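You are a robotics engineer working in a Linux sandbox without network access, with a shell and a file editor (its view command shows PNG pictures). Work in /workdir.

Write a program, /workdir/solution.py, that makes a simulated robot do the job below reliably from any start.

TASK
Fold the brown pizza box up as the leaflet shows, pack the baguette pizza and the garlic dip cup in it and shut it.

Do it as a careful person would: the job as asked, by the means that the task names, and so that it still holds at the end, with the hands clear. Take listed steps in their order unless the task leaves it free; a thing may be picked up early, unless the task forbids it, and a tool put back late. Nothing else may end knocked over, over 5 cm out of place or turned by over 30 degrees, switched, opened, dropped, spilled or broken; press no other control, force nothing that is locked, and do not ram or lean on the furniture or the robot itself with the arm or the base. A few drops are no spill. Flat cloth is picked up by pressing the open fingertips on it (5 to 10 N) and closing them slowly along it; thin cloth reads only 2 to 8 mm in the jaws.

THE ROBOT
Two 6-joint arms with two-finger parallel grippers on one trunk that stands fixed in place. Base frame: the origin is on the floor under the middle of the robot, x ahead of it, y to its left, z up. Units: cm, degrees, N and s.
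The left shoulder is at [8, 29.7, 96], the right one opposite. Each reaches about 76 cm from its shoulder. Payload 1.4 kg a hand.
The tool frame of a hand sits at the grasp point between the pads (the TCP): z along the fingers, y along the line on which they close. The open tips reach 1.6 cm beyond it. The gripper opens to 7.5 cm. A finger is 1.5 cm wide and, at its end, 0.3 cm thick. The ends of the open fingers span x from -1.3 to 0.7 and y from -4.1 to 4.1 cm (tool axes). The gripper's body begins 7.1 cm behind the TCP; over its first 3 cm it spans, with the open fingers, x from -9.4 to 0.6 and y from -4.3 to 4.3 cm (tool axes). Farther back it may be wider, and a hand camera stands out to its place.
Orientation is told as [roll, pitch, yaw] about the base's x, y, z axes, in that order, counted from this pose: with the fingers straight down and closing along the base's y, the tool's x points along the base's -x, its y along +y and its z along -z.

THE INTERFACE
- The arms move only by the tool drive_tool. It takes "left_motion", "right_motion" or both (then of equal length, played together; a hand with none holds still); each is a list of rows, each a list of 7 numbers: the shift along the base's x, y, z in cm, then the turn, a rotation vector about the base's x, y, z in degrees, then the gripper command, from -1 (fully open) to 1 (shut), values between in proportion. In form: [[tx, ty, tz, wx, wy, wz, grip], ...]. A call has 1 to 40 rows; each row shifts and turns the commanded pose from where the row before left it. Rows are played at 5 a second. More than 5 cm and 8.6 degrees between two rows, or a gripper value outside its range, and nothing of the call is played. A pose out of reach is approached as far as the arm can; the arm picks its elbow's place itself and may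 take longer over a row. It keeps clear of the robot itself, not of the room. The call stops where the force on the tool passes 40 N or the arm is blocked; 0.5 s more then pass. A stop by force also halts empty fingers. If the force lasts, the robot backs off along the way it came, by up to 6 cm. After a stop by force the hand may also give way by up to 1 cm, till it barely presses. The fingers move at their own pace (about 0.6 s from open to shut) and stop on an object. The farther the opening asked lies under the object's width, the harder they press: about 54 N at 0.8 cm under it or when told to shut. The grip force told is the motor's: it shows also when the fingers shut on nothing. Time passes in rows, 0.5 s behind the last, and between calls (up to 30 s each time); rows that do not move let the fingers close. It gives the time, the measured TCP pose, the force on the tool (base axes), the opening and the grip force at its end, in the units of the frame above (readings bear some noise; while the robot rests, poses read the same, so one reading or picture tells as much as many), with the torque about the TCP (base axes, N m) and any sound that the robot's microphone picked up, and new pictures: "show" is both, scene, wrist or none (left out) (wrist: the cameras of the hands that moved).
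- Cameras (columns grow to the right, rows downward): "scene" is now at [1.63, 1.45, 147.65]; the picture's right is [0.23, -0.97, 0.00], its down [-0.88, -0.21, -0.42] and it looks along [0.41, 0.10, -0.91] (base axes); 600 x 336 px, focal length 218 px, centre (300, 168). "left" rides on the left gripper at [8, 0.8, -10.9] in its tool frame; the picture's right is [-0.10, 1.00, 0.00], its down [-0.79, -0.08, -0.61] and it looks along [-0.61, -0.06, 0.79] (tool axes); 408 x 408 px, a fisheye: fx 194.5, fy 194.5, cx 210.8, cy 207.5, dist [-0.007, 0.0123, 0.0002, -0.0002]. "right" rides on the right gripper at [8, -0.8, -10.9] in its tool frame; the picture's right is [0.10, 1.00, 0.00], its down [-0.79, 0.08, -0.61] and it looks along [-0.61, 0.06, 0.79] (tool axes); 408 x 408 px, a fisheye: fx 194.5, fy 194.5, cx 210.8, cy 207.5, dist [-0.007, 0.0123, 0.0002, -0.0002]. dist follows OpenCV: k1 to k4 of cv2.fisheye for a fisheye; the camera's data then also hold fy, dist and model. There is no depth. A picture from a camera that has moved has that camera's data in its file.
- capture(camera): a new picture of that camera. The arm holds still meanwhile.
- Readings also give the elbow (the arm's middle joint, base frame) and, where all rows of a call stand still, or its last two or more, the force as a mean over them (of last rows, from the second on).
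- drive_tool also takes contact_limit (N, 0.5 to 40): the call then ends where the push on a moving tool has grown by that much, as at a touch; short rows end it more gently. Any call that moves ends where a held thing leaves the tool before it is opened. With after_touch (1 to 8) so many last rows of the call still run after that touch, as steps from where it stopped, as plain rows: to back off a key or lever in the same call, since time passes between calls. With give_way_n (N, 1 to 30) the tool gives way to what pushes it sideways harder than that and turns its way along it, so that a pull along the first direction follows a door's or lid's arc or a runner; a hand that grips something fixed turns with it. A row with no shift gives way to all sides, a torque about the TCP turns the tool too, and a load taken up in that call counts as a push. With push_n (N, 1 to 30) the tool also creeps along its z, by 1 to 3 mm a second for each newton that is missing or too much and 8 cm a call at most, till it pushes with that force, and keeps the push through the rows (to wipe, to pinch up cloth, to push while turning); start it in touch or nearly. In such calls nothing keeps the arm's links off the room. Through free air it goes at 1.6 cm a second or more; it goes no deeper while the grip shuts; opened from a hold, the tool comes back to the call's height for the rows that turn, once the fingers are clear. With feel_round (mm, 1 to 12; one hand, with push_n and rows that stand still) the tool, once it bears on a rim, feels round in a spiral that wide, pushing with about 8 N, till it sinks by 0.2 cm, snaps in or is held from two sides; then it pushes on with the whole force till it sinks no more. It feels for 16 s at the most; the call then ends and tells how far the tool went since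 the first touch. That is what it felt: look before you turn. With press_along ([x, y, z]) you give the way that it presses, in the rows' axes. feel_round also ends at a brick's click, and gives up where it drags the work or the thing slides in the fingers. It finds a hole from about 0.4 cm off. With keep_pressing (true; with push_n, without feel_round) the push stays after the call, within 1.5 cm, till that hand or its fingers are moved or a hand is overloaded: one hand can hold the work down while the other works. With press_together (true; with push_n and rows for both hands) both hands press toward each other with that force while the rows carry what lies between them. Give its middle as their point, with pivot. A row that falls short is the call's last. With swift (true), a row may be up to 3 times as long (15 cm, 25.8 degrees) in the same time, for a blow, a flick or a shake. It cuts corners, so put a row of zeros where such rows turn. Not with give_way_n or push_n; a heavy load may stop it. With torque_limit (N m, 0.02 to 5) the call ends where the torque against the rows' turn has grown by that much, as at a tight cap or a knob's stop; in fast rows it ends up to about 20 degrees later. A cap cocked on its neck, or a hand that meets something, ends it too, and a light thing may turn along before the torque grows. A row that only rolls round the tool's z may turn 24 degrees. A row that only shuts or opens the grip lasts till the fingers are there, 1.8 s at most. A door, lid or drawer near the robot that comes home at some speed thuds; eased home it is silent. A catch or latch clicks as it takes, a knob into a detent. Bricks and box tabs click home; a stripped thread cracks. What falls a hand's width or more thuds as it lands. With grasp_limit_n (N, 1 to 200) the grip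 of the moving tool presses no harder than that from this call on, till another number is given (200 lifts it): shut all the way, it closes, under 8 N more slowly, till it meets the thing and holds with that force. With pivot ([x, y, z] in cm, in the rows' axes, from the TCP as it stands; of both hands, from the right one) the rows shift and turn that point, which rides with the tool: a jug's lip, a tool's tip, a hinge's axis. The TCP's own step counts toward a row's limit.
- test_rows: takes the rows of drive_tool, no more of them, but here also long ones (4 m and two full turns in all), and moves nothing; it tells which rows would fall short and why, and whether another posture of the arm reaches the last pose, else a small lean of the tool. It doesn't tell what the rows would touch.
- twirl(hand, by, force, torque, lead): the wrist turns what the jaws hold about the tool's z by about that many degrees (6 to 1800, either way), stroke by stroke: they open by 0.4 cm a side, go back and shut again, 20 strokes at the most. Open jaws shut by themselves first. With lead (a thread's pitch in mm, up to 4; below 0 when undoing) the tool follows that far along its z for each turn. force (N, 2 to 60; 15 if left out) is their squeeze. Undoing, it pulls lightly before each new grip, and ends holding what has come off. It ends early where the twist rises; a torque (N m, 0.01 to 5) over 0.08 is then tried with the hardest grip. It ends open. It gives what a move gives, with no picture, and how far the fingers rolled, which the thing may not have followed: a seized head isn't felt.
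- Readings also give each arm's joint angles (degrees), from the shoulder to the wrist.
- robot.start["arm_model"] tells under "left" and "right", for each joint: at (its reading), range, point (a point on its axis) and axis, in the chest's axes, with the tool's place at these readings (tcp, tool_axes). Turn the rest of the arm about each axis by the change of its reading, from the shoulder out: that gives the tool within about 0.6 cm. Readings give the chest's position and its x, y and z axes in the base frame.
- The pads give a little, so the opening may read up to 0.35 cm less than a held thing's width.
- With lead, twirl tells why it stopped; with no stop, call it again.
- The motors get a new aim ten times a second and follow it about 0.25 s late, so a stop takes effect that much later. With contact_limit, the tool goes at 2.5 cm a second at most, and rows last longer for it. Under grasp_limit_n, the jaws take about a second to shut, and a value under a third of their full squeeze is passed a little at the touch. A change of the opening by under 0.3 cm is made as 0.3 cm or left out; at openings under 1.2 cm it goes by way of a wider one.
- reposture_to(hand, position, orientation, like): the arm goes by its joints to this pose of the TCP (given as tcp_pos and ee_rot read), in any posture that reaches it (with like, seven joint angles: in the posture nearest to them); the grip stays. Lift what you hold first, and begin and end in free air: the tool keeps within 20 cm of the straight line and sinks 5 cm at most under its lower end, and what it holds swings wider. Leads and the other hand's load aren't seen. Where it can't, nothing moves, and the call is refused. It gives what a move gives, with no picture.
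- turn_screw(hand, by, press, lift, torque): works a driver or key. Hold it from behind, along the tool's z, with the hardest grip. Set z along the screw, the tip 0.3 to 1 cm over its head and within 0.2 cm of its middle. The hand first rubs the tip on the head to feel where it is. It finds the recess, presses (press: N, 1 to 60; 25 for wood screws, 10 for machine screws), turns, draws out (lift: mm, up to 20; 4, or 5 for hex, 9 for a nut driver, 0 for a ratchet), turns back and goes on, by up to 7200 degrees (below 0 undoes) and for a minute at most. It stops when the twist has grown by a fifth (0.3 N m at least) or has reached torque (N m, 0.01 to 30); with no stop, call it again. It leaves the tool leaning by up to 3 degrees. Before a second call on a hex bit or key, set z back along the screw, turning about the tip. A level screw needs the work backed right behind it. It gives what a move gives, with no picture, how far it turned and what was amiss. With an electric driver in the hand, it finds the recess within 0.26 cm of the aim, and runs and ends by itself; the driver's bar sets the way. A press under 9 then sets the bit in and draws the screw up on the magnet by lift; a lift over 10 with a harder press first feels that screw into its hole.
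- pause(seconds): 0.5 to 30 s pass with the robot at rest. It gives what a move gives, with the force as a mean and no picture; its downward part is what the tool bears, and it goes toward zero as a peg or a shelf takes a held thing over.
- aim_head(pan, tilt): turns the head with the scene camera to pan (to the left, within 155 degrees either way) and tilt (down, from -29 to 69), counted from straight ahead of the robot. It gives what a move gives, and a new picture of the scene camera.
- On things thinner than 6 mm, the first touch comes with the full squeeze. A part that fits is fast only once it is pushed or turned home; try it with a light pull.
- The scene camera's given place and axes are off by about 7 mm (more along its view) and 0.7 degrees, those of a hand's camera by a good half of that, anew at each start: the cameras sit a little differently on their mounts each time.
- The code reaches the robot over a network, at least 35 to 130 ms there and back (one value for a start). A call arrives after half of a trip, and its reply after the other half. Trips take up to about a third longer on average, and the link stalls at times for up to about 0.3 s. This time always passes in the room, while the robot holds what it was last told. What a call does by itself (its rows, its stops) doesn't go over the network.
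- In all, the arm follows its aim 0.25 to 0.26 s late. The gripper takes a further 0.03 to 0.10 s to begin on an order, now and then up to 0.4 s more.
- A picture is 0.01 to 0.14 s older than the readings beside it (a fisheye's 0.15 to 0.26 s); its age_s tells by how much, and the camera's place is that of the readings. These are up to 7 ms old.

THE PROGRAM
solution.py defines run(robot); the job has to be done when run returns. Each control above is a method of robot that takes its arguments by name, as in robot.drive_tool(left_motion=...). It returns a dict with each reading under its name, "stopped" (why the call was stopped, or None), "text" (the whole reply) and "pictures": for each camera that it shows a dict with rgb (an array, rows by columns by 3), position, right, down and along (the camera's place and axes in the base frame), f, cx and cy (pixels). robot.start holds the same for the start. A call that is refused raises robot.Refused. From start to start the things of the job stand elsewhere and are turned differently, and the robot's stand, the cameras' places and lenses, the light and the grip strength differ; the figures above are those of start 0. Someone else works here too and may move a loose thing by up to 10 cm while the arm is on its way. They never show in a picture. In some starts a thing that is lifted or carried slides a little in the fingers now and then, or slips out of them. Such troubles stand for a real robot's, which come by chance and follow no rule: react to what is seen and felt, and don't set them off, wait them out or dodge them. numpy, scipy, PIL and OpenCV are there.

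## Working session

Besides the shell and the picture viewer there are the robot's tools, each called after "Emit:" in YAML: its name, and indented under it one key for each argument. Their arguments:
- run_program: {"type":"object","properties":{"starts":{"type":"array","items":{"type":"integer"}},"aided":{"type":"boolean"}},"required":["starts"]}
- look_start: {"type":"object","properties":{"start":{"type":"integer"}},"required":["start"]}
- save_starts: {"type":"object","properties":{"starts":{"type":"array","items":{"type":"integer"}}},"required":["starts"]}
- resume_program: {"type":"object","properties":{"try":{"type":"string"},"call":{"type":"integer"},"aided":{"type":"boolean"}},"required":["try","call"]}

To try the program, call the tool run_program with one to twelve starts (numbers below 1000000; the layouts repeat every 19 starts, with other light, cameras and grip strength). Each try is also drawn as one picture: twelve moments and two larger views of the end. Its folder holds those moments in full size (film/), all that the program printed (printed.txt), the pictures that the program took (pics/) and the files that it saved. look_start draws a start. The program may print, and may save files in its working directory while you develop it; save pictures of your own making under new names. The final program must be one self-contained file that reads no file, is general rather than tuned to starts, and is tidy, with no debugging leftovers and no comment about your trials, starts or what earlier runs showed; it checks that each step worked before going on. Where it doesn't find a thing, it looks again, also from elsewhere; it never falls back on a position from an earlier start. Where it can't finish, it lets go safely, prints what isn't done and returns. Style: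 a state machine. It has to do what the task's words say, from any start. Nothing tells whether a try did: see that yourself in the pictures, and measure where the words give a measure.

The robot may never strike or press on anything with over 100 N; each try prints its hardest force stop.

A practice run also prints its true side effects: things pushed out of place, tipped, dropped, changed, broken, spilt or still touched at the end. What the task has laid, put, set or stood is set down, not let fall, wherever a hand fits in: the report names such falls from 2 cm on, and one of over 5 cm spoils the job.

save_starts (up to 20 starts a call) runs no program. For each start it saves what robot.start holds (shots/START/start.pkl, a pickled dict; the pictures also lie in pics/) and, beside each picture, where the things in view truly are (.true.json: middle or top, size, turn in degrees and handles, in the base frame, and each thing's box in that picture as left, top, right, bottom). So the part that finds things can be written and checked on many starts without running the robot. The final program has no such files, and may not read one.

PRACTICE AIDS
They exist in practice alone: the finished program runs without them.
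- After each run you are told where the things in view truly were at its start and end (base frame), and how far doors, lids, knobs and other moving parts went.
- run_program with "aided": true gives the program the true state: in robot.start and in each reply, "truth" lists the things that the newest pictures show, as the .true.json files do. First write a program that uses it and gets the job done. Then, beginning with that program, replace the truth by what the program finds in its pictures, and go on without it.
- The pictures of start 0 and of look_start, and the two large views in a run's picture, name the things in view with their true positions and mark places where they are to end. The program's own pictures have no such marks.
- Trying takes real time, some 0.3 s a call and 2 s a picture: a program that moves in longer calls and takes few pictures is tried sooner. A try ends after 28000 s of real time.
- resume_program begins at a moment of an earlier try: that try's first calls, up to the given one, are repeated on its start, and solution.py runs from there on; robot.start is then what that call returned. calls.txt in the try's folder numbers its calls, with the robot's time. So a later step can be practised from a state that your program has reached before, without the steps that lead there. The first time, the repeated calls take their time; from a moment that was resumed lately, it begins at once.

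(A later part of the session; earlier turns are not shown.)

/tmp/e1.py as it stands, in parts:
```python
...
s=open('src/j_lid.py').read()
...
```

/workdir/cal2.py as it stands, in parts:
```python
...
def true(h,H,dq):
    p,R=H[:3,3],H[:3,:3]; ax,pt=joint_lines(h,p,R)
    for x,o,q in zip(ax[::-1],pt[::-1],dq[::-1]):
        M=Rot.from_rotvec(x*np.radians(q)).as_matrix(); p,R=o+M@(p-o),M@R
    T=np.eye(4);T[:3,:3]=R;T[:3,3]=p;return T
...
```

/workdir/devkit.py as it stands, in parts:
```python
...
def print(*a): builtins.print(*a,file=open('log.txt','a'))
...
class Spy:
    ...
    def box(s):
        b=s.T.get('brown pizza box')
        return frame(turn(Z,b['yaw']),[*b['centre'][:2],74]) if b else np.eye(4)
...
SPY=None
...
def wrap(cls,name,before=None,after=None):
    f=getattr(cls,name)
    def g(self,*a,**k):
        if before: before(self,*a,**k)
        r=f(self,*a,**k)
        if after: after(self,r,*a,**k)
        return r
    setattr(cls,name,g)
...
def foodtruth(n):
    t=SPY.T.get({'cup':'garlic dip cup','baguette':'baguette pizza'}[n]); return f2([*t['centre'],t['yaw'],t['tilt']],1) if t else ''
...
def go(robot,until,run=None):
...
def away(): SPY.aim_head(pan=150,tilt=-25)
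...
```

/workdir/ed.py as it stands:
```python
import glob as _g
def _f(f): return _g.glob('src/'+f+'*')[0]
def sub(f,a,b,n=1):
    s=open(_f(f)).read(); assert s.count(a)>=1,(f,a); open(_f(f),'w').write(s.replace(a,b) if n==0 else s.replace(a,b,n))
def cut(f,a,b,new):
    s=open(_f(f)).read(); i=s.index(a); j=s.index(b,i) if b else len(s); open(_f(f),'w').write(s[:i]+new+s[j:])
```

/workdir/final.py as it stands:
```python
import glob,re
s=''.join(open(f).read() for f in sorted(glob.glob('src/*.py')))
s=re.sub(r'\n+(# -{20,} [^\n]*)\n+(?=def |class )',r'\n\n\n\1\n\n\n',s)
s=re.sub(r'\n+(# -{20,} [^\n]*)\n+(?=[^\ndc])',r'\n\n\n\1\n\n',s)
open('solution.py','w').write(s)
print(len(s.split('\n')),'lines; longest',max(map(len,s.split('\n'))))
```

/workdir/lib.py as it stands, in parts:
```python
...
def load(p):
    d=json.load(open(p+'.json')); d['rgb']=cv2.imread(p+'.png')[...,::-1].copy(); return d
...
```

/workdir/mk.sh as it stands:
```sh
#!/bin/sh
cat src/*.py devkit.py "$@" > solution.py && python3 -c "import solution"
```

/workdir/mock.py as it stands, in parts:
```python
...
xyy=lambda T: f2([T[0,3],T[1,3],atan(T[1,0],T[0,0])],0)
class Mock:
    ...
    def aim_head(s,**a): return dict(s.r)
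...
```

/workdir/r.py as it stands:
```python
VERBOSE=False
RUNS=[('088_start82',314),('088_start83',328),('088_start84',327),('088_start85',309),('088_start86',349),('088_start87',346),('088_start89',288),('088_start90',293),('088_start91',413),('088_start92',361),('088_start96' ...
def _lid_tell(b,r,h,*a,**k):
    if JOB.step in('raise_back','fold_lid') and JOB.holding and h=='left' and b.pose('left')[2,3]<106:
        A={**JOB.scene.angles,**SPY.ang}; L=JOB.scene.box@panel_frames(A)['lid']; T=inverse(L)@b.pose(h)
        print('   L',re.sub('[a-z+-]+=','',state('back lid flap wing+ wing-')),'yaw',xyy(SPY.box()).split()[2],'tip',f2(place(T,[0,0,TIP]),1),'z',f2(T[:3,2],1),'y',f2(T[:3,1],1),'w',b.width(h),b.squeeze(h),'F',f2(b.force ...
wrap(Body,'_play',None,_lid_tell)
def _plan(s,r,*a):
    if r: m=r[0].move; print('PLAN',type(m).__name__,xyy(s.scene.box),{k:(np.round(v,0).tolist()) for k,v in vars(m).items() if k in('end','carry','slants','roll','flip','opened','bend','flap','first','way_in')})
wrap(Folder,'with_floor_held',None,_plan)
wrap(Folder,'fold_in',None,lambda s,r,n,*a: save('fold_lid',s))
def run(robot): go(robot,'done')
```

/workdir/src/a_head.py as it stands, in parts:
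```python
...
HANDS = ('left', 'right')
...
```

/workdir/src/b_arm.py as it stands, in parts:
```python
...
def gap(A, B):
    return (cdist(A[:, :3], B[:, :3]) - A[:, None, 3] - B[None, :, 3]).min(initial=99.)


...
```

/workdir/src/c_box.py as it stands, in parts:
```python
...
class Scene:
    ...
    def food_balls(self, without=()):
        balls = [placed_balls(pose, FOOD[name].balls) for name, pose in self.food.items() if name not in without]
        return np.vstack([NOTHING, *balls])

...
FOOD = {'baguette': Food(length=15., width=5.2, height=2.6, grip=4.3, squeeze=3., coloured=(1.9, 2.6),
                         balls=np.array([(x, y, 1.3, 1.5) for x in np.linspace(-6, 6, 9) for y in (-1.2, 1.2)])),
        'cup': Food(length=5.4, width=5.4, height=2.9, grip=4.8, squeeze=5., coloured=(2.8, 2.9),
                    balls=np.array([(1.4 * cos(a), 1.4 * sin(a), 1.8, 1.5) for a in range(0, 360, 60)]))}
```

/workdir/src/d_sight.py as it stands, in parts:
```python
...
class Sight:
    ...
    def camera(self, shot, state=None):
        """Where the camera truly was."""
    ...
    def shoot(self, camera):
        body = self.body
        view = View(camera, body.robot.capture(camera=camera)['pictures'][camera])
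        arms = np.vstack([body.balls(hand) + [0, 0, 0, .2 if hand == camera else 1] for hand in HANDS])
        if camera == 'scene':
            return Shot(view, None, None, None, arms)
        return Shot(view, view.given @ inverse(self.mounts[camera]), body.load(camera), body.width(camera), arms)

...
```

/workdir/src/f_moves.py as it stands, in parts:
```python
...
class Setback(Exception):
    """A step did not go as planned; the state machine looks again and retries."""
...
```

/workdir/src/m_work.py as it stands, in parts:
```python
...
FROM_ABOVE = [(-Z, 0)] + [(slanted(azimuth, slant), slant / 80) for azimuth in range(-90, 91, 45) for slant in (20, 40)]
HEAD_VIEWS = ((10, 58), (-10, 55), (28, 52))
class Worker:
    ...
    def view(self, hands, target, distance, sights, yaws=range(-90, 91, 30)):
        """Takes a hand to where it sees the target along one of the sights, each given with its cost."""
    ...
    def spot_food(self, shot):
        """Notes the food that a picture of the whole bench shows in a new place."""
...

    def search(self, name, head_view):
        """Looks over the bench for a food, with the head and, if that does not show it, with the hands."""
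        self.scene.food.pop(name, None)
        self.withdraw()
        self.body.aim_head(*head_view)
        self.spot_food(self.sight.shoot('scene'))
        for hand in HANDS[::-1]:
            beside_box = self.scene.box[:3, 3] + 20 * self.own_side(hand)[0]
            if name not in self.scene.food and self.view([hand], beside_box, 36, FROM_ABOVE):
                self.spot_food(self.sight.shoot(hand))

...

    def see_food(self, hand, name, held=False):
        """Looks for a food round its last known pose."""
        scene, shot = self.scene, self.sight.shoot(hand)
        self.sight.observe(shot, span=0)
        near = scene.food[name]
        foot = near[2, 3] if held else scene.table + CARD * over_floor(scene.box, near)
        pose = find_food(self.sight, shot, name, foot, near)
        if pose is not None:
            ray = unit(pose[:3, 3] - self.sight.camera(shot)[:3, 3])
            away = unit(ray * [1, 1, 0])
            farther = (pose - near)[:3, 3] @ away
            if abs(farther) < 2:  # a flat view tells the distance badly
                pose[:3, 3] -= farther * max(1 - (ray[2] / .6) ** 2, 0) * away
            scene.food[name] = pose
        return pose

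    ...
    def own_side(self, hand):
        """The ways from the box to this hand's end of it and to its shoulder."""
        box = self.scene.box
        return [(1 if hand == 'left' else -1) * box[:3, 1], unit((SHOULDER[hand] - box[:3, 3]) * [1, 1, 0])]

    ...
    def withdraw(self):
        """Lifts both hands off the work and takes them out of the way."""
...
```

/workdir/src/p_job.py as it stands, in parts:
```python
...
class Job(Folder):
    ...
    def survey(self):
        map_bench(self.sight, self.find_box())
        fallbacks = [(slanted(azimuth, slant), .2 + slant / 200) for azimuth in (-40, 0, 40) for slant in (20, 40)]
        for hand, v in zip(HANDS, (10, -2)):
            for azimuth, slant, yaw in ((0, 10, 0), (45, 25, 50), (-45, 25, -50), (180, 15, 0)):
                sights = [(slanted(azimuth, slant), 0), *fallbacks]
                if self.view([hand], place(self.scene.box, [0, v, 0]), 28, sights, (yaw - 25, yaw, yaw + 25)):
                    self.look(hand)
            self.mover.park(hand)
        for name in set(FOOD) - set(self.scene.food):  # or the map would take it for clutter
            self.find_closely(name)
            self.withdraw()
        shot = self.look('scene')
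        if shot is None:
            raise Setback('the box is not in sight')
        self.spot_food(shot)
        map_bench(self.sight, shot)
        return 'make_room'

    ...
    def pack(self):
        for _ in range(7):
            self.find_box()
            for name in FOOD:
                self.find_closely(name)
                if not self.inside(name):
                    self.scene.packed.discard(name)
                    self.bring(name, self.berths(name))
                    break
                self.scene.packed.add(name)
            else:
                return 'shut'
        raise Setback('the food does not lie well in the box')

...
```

View /workdir/view/a.png

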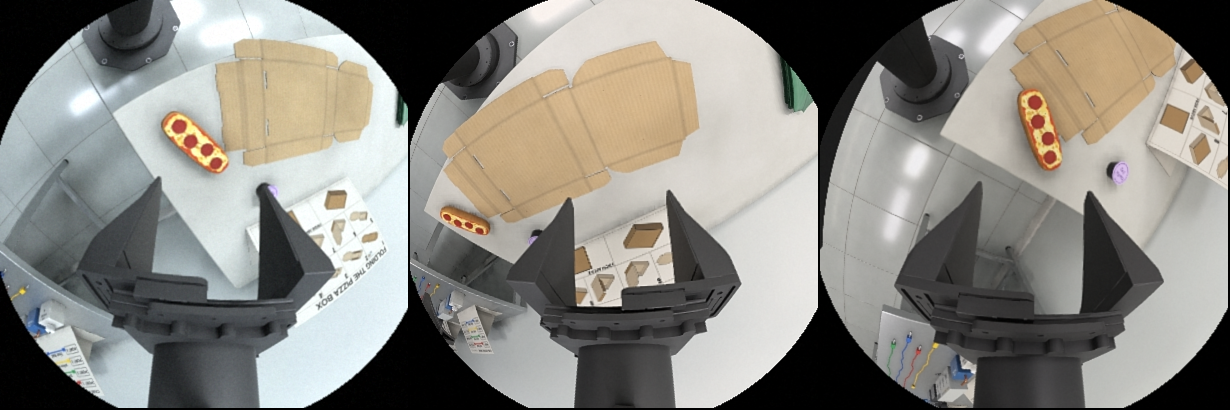

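```bash
cd /workdir; cat > e.py <<'E'
from ed import *
cut('m_','    def search','    def see_food','''    def search(self, name):
        """Looks over the bench for a food, with the head and, if that does not show it, with the hands."""
        self.scene.food.pop(name, None)
        for (pan, tilt), ahead in zip(HEAD_VIEWS, (8, -2, 16)):
            self.withdraw()
            self.body.aim_head(pan, tilt)
            self.spot_food(self.sight.shoot('scene'))
            for hand in HANDS[::-1]:
                beside_box = self.scene.box[:3, 3] + 20 * self.own_side(hand)[0] + ahead * X
                if name not in self.scene.food and self.view([hand], beside_box, 34, FROM_ABOVE):
                    self.spot_food(self.sight.shoot(hand))
            if name in self.scene.food:
                return
        raise Setback('the %s is not in sight' % name)

    def find_closely(self, name):
        """Measures a food from above with a hand's camera."""
        for attempt, hands in enumerate((HANDS, ['right'], ['left'])):
            if attempt or name not in self.scene.food:
                self.search(name)
            option = self.view(hands, self.scene.food[name][:3, 3], 25, FROM_ABOVE)
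            if option and self.see_food(option.hand, name) is not None:
                return
        raise Setback('cannot get a close look at the ' + name)

''')
sub('p_','''        for name in set(FOOD) - set(self.scene.food):  # or the map would take it for clutter
            self.find_closely(name)
            self.withdraw()
''','''        for name in FOOD:
            if name not in self.scene.food:  # the map would take it for clutter
                self.search(name)
                self.withdraw()
''')
E
python3 e.py; grep -n "find_closely" src/*.py; cat src/k_food.py; python3 - <<'E'
import json,glob
for k in range(19):
    T={t['name']:t for f in glob.glob(f'shots/{k}/pics/*.true.json') for t in json.load(open(f))['things']}
    print(k,[ (n[:3],[round(x) for x in T[n]['centre'][:2]]) for n in ('brown pizza box','baguette pizza','garlic dip cup') if n in T])
E
```

```text
src/m_work.py:98:    def find_closely(self, name):
src/m_work.py:276:                self.find_closely(name)
src/p_job.py:127:                self.find_closely(name)


# ---------------------------------------------------------------- carrying the food

def grasps(name):
    """Tool poses on a food in its own frame, each with a cost. A far cup is taken flatly and short of its middle."""
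    height = 1.9 if name == 'baguette' else 2.2
    usual = [(roll, 0) for roll in (0, 15, -15, 30, -30, -38, -45)]
    for yaw in (0, 180) if name == 'baguette' else range(0, 360, 20):
        for roll, short in usual + [(-45, 1.), (-50, 1.)]:
            for lean in (0, 10, -10):
                R = turn(Z, yaw) @ turn(X, lean) @ FINGERS_DOWN @ turn(Y, roll)
                at = (height - abs(roll) / 90 + abs(lean) / 30) * Z - short * turn(Z, yaw) @ X
                yield frame(R, at), abs(roll) / 100 + abs(lean) / 25 + short / 2


class Carry:
    """Takes a food from one pose to another, as low as the things on the way allow."""
    SAG, HIGH = 1.2, 6.8  # how far it may slide down in the fingers, and the lift that then still clears a wall

    def __init__(self, name, start, end, grasp):
        self.food, self.start, self.end, self.grasp = FOOD[name], start, end, grasp
        self.release = self.food.width + 1

    def at(self, pose, width=None, lift=0.):
        return Goal(lifted(pose @ self.grasp, lift), width)

    def hover(self):
        return self.at(self.start, OPEN, 5)

    def taking(self):
        return self.at(self.start, OPEN)

    def carrying(self, obstacles):
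        """Goals up to a place over the end."""
        count = int(max(np.array(apart(self.start, self.end)) / [2, 8])) + 2
        poses = [between(self.start, self.end, t) for t in np.linspace(0, 1, count)]
        poses = [lifted(pose, self.end[2, 3] - pose[2, 3]) for pose in poses]
        sagged = self.food.balls - [0, 0, self.SAG, 0]
        held = np.vstack([self.food.balls, sagged, hand_at(Goal(self.grasp, self.food.width))])
        lifts = [min([lift for lift in (1.8, 3.8, 5.2) if gap(placed_balls(lifted(pose, lift), held), obstacles) > 1],
                     default=self.HIGH) for pose in poses]
        return [self.at(pose, lift=max(lifts[max(k - 1, 0):k + 2])) for k, pose in enumerate(poses)]

    def setting(self):
        return self.at(self.end, lift=.35)

    def leaving(self):
        return [self.at(self.end, self.release, .35)] * 4 + [self.at(self.end, self.release, 6)]

    def outline(self):
        return [self.taking(), self.at(self.end, self.release), self.hover(), self.leaving()[-1],
                self.at(between(self.start, self.end, .5), self.food.width, self.HIGH)]
0 [('bro', [40, 25]), ('bag', [43, -3]), ('gar', [61, 14])]
1 [('bro', [48, 16]), ('bag', [40, -15]), ('gar', [67, -15])]
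2 [('bro', [39, 22]), ('bag', [30, -2]), ('gar', [57, -11])]
3 [('bro', [36, 6]), ('bag', [29, -16]), ('gar', [61, -15])]
4 [('bro', [43, 32]), ('bag', [41, -1]), ('gar', [59, 0])]
5 [('bro', [47, 13]), ('bag', [44, -8]), ('gar', [64, -5])]
6 [('bro', [42, 22]), ('bag', [37, -10]), ('gar', [60, -10])]
7 [('bro', [41, 20]), ('bag', [39, -3]), ('gar', [39, -15])]
8 [('bro', [39, -6]), ('bag', [56, -26]), ('gar', [61, -9])]
9 [('bro', [44, 12]), ('bag', [38, -13]), ('gar', [60, -11])]
10 [('bro', [34, 11]), ('bag', [28, -18]), ('gar', [45, -22])]
11 [('bro', [39, 12]), ('bag', [41, -14]), ('gar', [65, 0])]
12 [('bro', [49, 17]), ('bag', [47, -7]), ('gar', [65, 2])]
13 [('bro', [44, 12]), ('bag', [40, -16]), ('gar', [62, -10])]
14 [('bro', [42, 8]), ('bag', [43, -19]), ('gar', [60, -14])]
15 [('bro', [38, 21]), ('bag', [29, -8]), ('gar', [46, -5])]
16 [('bro', [45, 22]), ('bag', [49, -10]), ('gar', [52, -1])]
17 [('bro', [42, 21]), ('bag', [34, -10]), ('gar', [60, -11])]
18 [('bro', [52, 13]), ('bag', [61, -16]), ('gar', [42, -15])]
```

```bash
cd /workdir; cat > x1.py <<'E'
wrap(Worker,'search',None,lambda s,r,n: print('SEARCH',n,SPY.n,[(k,xyy(p),foodtruth(k)) for k,p in s.scene.food.items()]))
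_ff=find_food
def find_food(sight,shot,name,*a):
    return None if shot.view.camera=='scene' else _ff(sight,shot,name,*a)
def run(robot):
    job=go(robot,'make_room'); print('CLUTTER gap',gap(job.scene.food_balls(),job.scene.clutter)); away()
E
./mk.sh r.py x1.py
```

```text
(no output)
```

Emit:
run_program:
  starts: [1057,24,8,0]
  aided: true

```text
start 1057: the program ran to its end; ended at 71 s after 29 calls; force stops 0; side effects: none; picture: runs/113_start1057/film.png
truly, at the start (base frame, cm): brown pizza box middle [48.6, 17.3, 74.1], turned -16.0 degrees; baguette pizza middle [46.9, -7.4, 75.3], turned -160.0 degrees; brown pizza box inside top [48.7, 17.5, 74.3], turned -16.0 degrees; garlic dip cup middle [65.4, 2.3, 75.4], turned 54.0 degrees; brown pizza box left side middle [37.8, 20.4, 74.1], turned to 0.0 degrees (shut 90.0, open 0.0); brown pizza box left back ear middle [41.0, 31.6, 74.1], turned to 0.0 degrees (shut 90.0, open 0.0); brown pizza box left front ear middle [34.6, 8.9, 74.1], turned to -0.0 degrees (shut 90.0, open 0.0); brown pizza box back wall middle [51.8, 28.6, 74.1], turned to -0.0 degrees (shut 90.0, open 0.0); brown pizza box front wall middle [45.4, 6.0, 74.1], turned to -0.0 degrees (shut 90.0, open 0.0); brown pizza box left lid wing middle [45.1, 42.5, 74.1], turned to 0.0 degrees (shut 90.0, open 0.0); brown pizza box wall top middle [44.7, 3.6, 74.1], turned to 0.0 degrees (shut 90.0, open 0.0); brown pizza box inner wall middle [44.1, 1.3, 74.1], turned to 0.0 degrees (shut 90.0, open 0.0); brown pizza box lid middle [54.9, 39.4, 74.1], turned to 0.0 degrees (shut 90.0, open 0.0); brown pizza box right side middle [59.4, 14.3, 74.1], turned to 0.0 degrees (shut 90.0, open 0.0); brown pizza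 box right back ear middle [62.6, 25.5, 74.1], turned to 0.0 degrees (shut 90.0, open 0.0); brown pizza box right front ear middle [56.1, 2.8, 74.1], turned to -0.0 degrees (shut 90.0, open 0.0)
truly, at the end (base frame, cm): brown pizza box middle [48.6, 17.3, 74.1], turned -16.0 degrees; baguette pizza middle [46.9, -7.4, 75.3], turned -160.0 degrees; brown pizza box inside top [48.7, 17.5, 74.3], turned -16.0 degrees; garlic dip cup middle [65.4, 2.3, 75.4], turned 54.0 degrees; brown pizza box left lid wing middle [45.1, 42.5, 74.1], turned to 0.0 degrees (shut 90.0, open 0.0); brown pizza box left back ear middle [41.0, 31.6, 74.1], turned to 0.0 degrees (shut 90.0, open 0.0); brown pizza box left side middle [37.8, 20.4, 74.1], turned to 0.0 degrees (shut 90.0, open 0.0)
truly, parts that move: brown pizza box left side turns from 90 (shut) to 0 (open) degrees: 0 at the start, 0 to 0 on the way, 0 at the end; brown pizza box left back ear turns from 90 (shut) to 0 (open) degrees: 0 at the start, 0 to 0 on the way, 0 at the end; brown pizza box left front ear turns from 90 (shut) to 0 (open) degrees: -0 at the start, -0 to -0 on the way, -0 at the end; brown pizza box back wall turns from 90 (shut) to 0 (open) degrees: -0 at the start, -0 to -0 on the way, -0 at the end; brown pizza box front wall turns from 90 (shut) to 0 (open) degrees: -0 at the start, -0 to -0 on the way, -0 at the end; brown pizza box left lid wing turns from 90 (shut) to 0 (open) degrees: 0 at the start, 0 to 0 on the way, 0 at the end; brown pizza box wall top turns from 90 (shut) to 0 (open) degrees: 0 at the start, 0 to 0 on the way, 0 at the end; brown pizza box inner wall turns from 90 (shut) to 0 (open) degrees: 0 at the start, 0 to 0 on the way, 0 at the end

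start 24: the program ran to its end; ended at 83 s after 31 calls; force stops 0; side effects: none; picture: runs/113_start24/film.png
truly, at the start (base frame, cm): brown pizza box middle [47.3, 13.4, 74.1], turned -17.0 degrees; baguette pizza middle [43.9, -8.3, 75.3], turned 144.0 degrees; brown pizza box inside top [47.4, 13.5, 74.3], turned -17.0 degrees; garlic dip cup middle [64.3, -4.7, 75.4], turned 177.0 degrees; brown pizza box left side middle [36.6, 16.6, 74.1], turned to 0.0 degrees (shut 90.0, open 0.0); brown pizza box left front ear middle [33.1, 5.2, 74.1], turned to 0.0 degrees (shut 90.0, open 0.0); brown pizza box left back ear middle [40.0, 27.8, 74.1], turned to 0.0 degrees (shut 90.0, open 0.0); brown pizza box front wall middle [43.9, 2.1, 74.1], turned to -0.0 degrees (shut 90.0, open 0.0); brown pizza box wall top middle [43.2, -0.2, 74.1], turned to -0.0 degrees (shut 90.0, open 0.0); brown pizza box inner wall middle [42.5, -2.6, 74.1], turned to -0.0 degrees (shut 90.0, open 0.0); brown pizza box back wall middle [50.7, 24.6, 74.1], turned to -0.0 degrees (shut 90.0, open 0.0); brown pizza box left lid wing middle [44.2, 38.6, 74.1], turned to 0.0 degrees (shut 90.0, open 0.0); brown pizza box right side middle [58.1, 10.1, 74.1], turned to 0.0 degrees (shut 90.0, open 0.0); brown pizza box right front ear middle [54.6, -1.3, 74.1], turned to -0.0 degrees (shut 90.0, open 0.0); brown pizza box lid middle [54.0, 35.3, 74.1], turned to 0.0 degrees (shut 90.0, open 0.0); brown pizza box right back ear middle [61.4, 21.3, 74.1], turned to 0.0 degrees (shut 90.0, open 0.0)
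truly, at the end (base frame, cm): brown pizza box middle [47.3, 13.4, 74.1], turned -17.0 degrees; baguette pizza middle [43.9, -8.3, 75.3], turned 144.0 degrees; brown pizza box inside top [47.4, 13.5, 74.3], turned -17.0 degrees; garlic dip cup middle [64.3, -4.7, 75.4], turned 177.0 degrees; brown pizza box left lid wing middle [44.2, 38.6, 74.1], turned to 0.0 degrees (shut 90.0, open 0.0); brown pizza box left back ear middle [40.0, 27.8, 74.1], turned to 0.0 degrees (shut 90.0, open 0.0)
truly, parts that move: brown pizza box left side turns from 90 (shut) to 0 (open) degrees: 0 at the start, 0 to 0 on the way, 0 at the end; brown pizza box left front ear turns from 90 (shut) to 0 (open) degrees: 0 at the start, 0 to 0 on the way, 0 at the end; brown pizza box left back ear turns from 90 (shut) to 0 (open) degrees: 0 at the start, 0 to 0 on the way, 0 at the end; brown pizza box front wall turns from 90 (shut) to 0 (open) degrees: -0 at the start, -0 to -0 on the way, -0 at the end; brown pizza box wall top turns from 90 (shut) to 0 (open) degrees: -0 at the start, -0 to -0 on the way, -0 at the end; brown pizza box inner wall turns from 90 (shut) to 0 (open) degrees: -0 at the start, -0 to -0 on the way, -0 at the end; brown pizza box back wall turns from 90 (shut) to 0 (open) degrees: -0 at the start, -0 to -0 on the way, -0 at the end; brown pizza box left lid wing turns from 90 (shut) to 0 (open) degrees: 0 at the start, 0 to 0 on the way, 0 at the end

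start 8: the program ran to its end; ended at 72 s after 29 calls; force stops 0; side effects: none; picture: runs/113_start8/film.png
truly, at the start (base frame, cm): brown pizza box middle [39.1, -6.2, 74.1], turned 11.0 degrees; baguette pizza middle [56.2, -26.1, 75.3], turned 13.0 degrees; brown pizza box inside top [39.1, -6.0, 74.3], turned 11.0 degrees; garlic dip cup middle [60.8, -9.1, 75.4], turned 71.0 degrees; brown pizza box left back ear middle [25.9, 3.2, 74.1], turned to 0.0 degrees (shut 90.0, open 0.0); brown pizza box left front ear middle [30.3, -20.0, 74.1], turned to -0.0 degrees (shut 90.0, open 0.0); brown pizza box back wall middle [36.9, 5.3, 74.1], turned to -0.0 degrees (shut 90.0, open 0.0); brown pizza box left lid wing middle [24.7, 14.7, 74.1], turned to 0.0 degrees (shut 90.0, open 0.0); brown pizza box left side middle [28.1, -8.3, 74.1], turned to 0.0 degrees (shut 90.0, open 0.0); brown pizza box inner wall middle [42.2, -22.6, 74.1], turned to 0.0 degrees (shut 90.0, open 0.0); brown pizza box wall top middle [41.7, -20.2, 74.1], turned to 0.0 degrees (shut 90.0, open 0.0); brown pizza box front wall middle [41.3, -17.7, 74.1], turned to -0.0 degrees (shut 90.0, open 0.0); brown pizza box lid middle [34.8, 16.3, 74.1], turned to 0.0 degrees (shut 90.0, open 0.0); brown pizza box right back ear middle [47.9, 7.3, 74.1], turned to 0.0 degrees (shut 90.0, open 0.0); brown pizza box right lid wing middle [44.9, 18.5, 74.1], turned to 0.0 degrees (shut 90.0, open 0.0); brown pizza box lid flap middle [32.8, 26.9, 74.1], turned to 0.0 degrees (shut 90.0, open 0.0)
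truly, at the end (base frame, cm): brown pizza box middle [39.1, -6.2, 74.1], turned 11.0 degrees; baguette pizza middle [56.2, -26.1, 75.3], turned 13.0 degrees; brown pizza box inside top [39.1, -6.0, 74.3], turned 11.0 degrees; garlic dip cup middle [60.8, -9.1, 75.4], turned 71.0 degrees; brown pizza box lid flap middle [32.8, 26.9, 74.1], turned to 0.0 degrees (shut 90.0, open 0.0); brown pizza box left front ear middle [30.3, -20.0, 74.1], turned to -0.0 degrees (shut 90.0, open 0.0)
truly, parts that move: brown pizza box left back ear turns from 90 (shut) to 0 (open) degrees: 0 at the start, 0 to 0 on the way, 0 at the end; brown pizza box left front ear turns from 90 (shut) to 0 (open) degrees: -0 at the start, -0 to -0 on the way, -0 at the end; brown pizza box back wall turns from 90 (shut) to 0 (open) degrees: -0 at the start, -0 to -0 on the way, -0 at the end; brown pizza box left lid wing turns from 90 (shut) to 0 (open) degrees: 0 at the start, 0 to 0 on the way, 0 at the end; brown pizza box left side turns from 90 (shut) to 0 (open) degrees: 0 at the start, 0 to 0 on the way, 0 at the end; brown pizza box inner wall turns from 90 (shut) to 0 (open) degrees: 0 at the start, 0 to 0 on the way, 0 at the end; brown pizza box wall top turns from 90 (shut) to 0 (open) degrees: 0 at the start, 0 to 0 on the way, 0 at the end; brown pizza box front wall turns from 90 (shut) to 0 (open) degrees: -0 at the start, -0 to -0 on the way, -0 at the end

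start 0: the program ran to its end; ended at 72 s after 29 calls; force stops 0; side effects: none; picture: runs/113_start0/film.png
truly, at the start (base frame, cm): brown pizza box middle [40.0, 25.4, 74.1], turned -15.0 degrees; baguette pizza middle [43.1, -3.2, 75.3], turned -5.0 degrees; brown pizza box inside top [40.0, 25.6, 74.3], turned -15.0 degrees; garlic dip cup middle [61.0, 14.1, 75.4], turned 53.0 degrees; brown pizza box left side middle [29.2, 28.3, 74.1], turned to 0.0 degrees (shut 90.0, open 0.0); brown pizza box left front ear middle [26.1, 16.8, 74.1], turned to -0.0 degrees (shut 90.0, open 0.0); brown pizza box left back ear middle [32.2, 39.6, 74.1], turned to 0.0 degrees (shut 90.0, open 0.0); brown pizza box front wall middle [37.0, 14.1, 74.1], turned to -0.0 degrees (shut 90.0, open 0.0); brown pizza box wall top middle [36.3, 11.7, 74.1], turned to 0.0 degrees (shut 90.0, open 0.0); brown pizza box back wall middle [43.0, 36.7, 74.1], turned to -0.0 degrees (shut 90.0, open 0.0); brown pizza box inner wall middle [35.7, 9.3, 74.1], turned to 0.0 degrees (shut 90.0, open 0.0); brown pizza box right side middle [50.8, 22.5, 74.1], turned to 0.0 degrees (shut 90.0, open 0.0); brown pizza box right front ear middle [47.7, 11.0, 74.1], turned to -0.0 degrees (shut 90.0, open 0.0); brown pizza box left lid wing middle [36.1, 50.5, 74.1], turned to 0.0 degrees (shut 90.0, open 0.0); brown pizza box right back ear middle [53.8, 33.8, 74.1], turned to 0.0 degrees (shut 90.0, open 0.0); brown pizza box lid middle [45.9, 47.6, 74.1], turned to 0.0 degrees (shut 90.0, open 0.0)
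truly, at the end (base frame, cm): brown pizza box middle [40.0, 25.4, 74.1], turned -15.0 degrees; baguette pizza middle [43.1, -3.2, 75.3], turned -5.0 degrees; brown pizza box inside top [40.0, 25.6, 74.3], turned -15.0 degrees; garlic dip cup middle [61.0, 14.1, 75.4], turned 53.0 degrees; brown pizza box left lid wing middle [36.1, 50.5, 74.1], turned to 0.0 degrees (shut 90.0, open 0.0); brown pizza box left back ear middle [32.2, 39.6, 74.1], turned to 0.0 degrees (shut 90.0, open 0.0); brown pizza box left side middle [29.2, 28.3, 74.1], turned to 0.0 degrees (shut 90.0, open 0.0); brown pizza box lid middle [45.9, 47.6, 74.1], turned to 0.0 degrees (shut 90.0, open 0.0); brown pizza box back wall middle [43.0, 36.7, 74.1], turned to -0.0 degrees (shut 90.0, open 0.0); brown pizza box lid flap middle [48.7, 58.0, 74.1], turned to 0.0 degrees (shut 90.0, open 0.0); brown pizza box left front ear middle [26.1, 16.8, 74.1], turned to -0.0 degrees (shut 90.0, open 0.0); brown pizza box right lid wing middle [55.9, 45.2, 74.1], turned to 0.0 degrees (shut 90.0, open 0.0)
truly, parts that move: brown pizza box left side turns from 90 (shut) to 0 (open) degrees: 0 at the start, 0 to 0 on the way, 0 at the end; brown pizza box left front ear turns from 90 (shut) to 0 (open) degrees: -0 at the start, -0 to -0 on the way, -0 at the end; brown pizza box left back ear turns from 90 (shut) to 0 (open) degrees: 0 at the start, 0 to 0 on the way, 0 at the end; brown pizza box front wall turns from 90 (shut) to 0 (open) degrees: -0 at the start, -0 to -0 on the way, -0 at the end; brown pizza box wall top turns from 90 (shut) to 0 (open) degrees: 0 at the start, 0 to 0 on the way, 0 at the end; brown pizza box back wall turns from 90 (shut) to 0 (open) degrees: -0 at the start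, -0 to -0 on the way, -0 at the end; brown pizza box inner wall turns from 90 (shut) to 0 (open) degrees: 0 at the start, 0 to 0 on the way, 0 at the end; brown pizza box right side turns from 90 (shut) to 0 (open) degrees: 0 at the start, 0 to 0 on the way, 0 at the end
```

```bash
cd /workdir; for d in runs/113_*; do echo == $d; grep -E "^(CLUTTER|SEARCH|BACKOFF|END|CRASH|Not done|[a-z_]+: )" $d/log.txt | cut -c1-190; done; python3 final.py; python3 unused.py solution.py; ./M done | cut -c1-200 | grep -c -v -E "SETBACK|Error"
```

```text
== runs/113_start0
SEARCH baguette 26 [('cup', '60.5 13.8 0.0', '61.0 14.1 75.4 53.0 0.0'), ('baguette', '42.9 -3.3 175.5', '43.1 -3.2 75.3 -5.0 0.0')]
CLUTTER gap 5.385701859097974
== runs/113_start1057
SEARCH baguette 26 [('cup', '65.6 2.2 0.0', '65.4 2.3 75.4 54.0 0.0'), ('baguette', '47.2 -7.5 19.5', '46.9 -7.4 75.3 -160.0 0.0')]
CLUTTER gap 3.7884320461667276
== runs/113_start24
SEARCH baguette 28 [('baguette', '43.5 -8.9 144.0', '43.9 -8.3 75.3 144.0 1.0'), ('cup', '64.0 -4.6 0.0', '64.3 -4.7 75.4 177.0 0.0')]
CLUTTER gap 7.353124501440158
== runs/113_start8
SEARCH baguette 26 [('baguette', '55.7 -25.5 13.5', '56.2 -26.1 75.3 13.0 0.0'), ('cup', '60.3 -8.7 0.0', '60.8 -9.1 75.4 71.0 0.0')]
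CLUTTER gap 3.557354810068654
2816 lines; longest 120
unused def run 2814
80 2 1  the arms | SHOULDER = {'left': 
322 2 1  the box and the bench | CARD = .3
477 2 2  pictures | def blur(image, sigm
860 2 2  finding the food, the table's edges and the clutter | class TopView:
986 2 2  moving about | class Setback(Except
1178 2 2  holding and sliding the box | def tip_goal(R, tip,
1255 2 1  creasing a flap that lies on the table | Flap = namedtuple('F
1370 2 2  the ears | def free_axes(toward
1436 2 2  the front wall | class Roll:
1540 2 1  the lid | LID_LENGTH = 18.13
1771 2 2  carrying the food | def grasps(name):
1825 2 2  sharing out the table | class Layout:
1942 2 2  working by sight | def slanted(azimuth,
2303 2 1  the steps of the folding | ROLLS = (0, -15, 15,
2669 2 1  the job | # The box's x, y and
19
```

```bash
cd /workdir; cp solution.py old/solution_114.py; cp -r src old/src_114; grep -c -E "SPY|pickle|open\(" solution.py
```

```text
0
```

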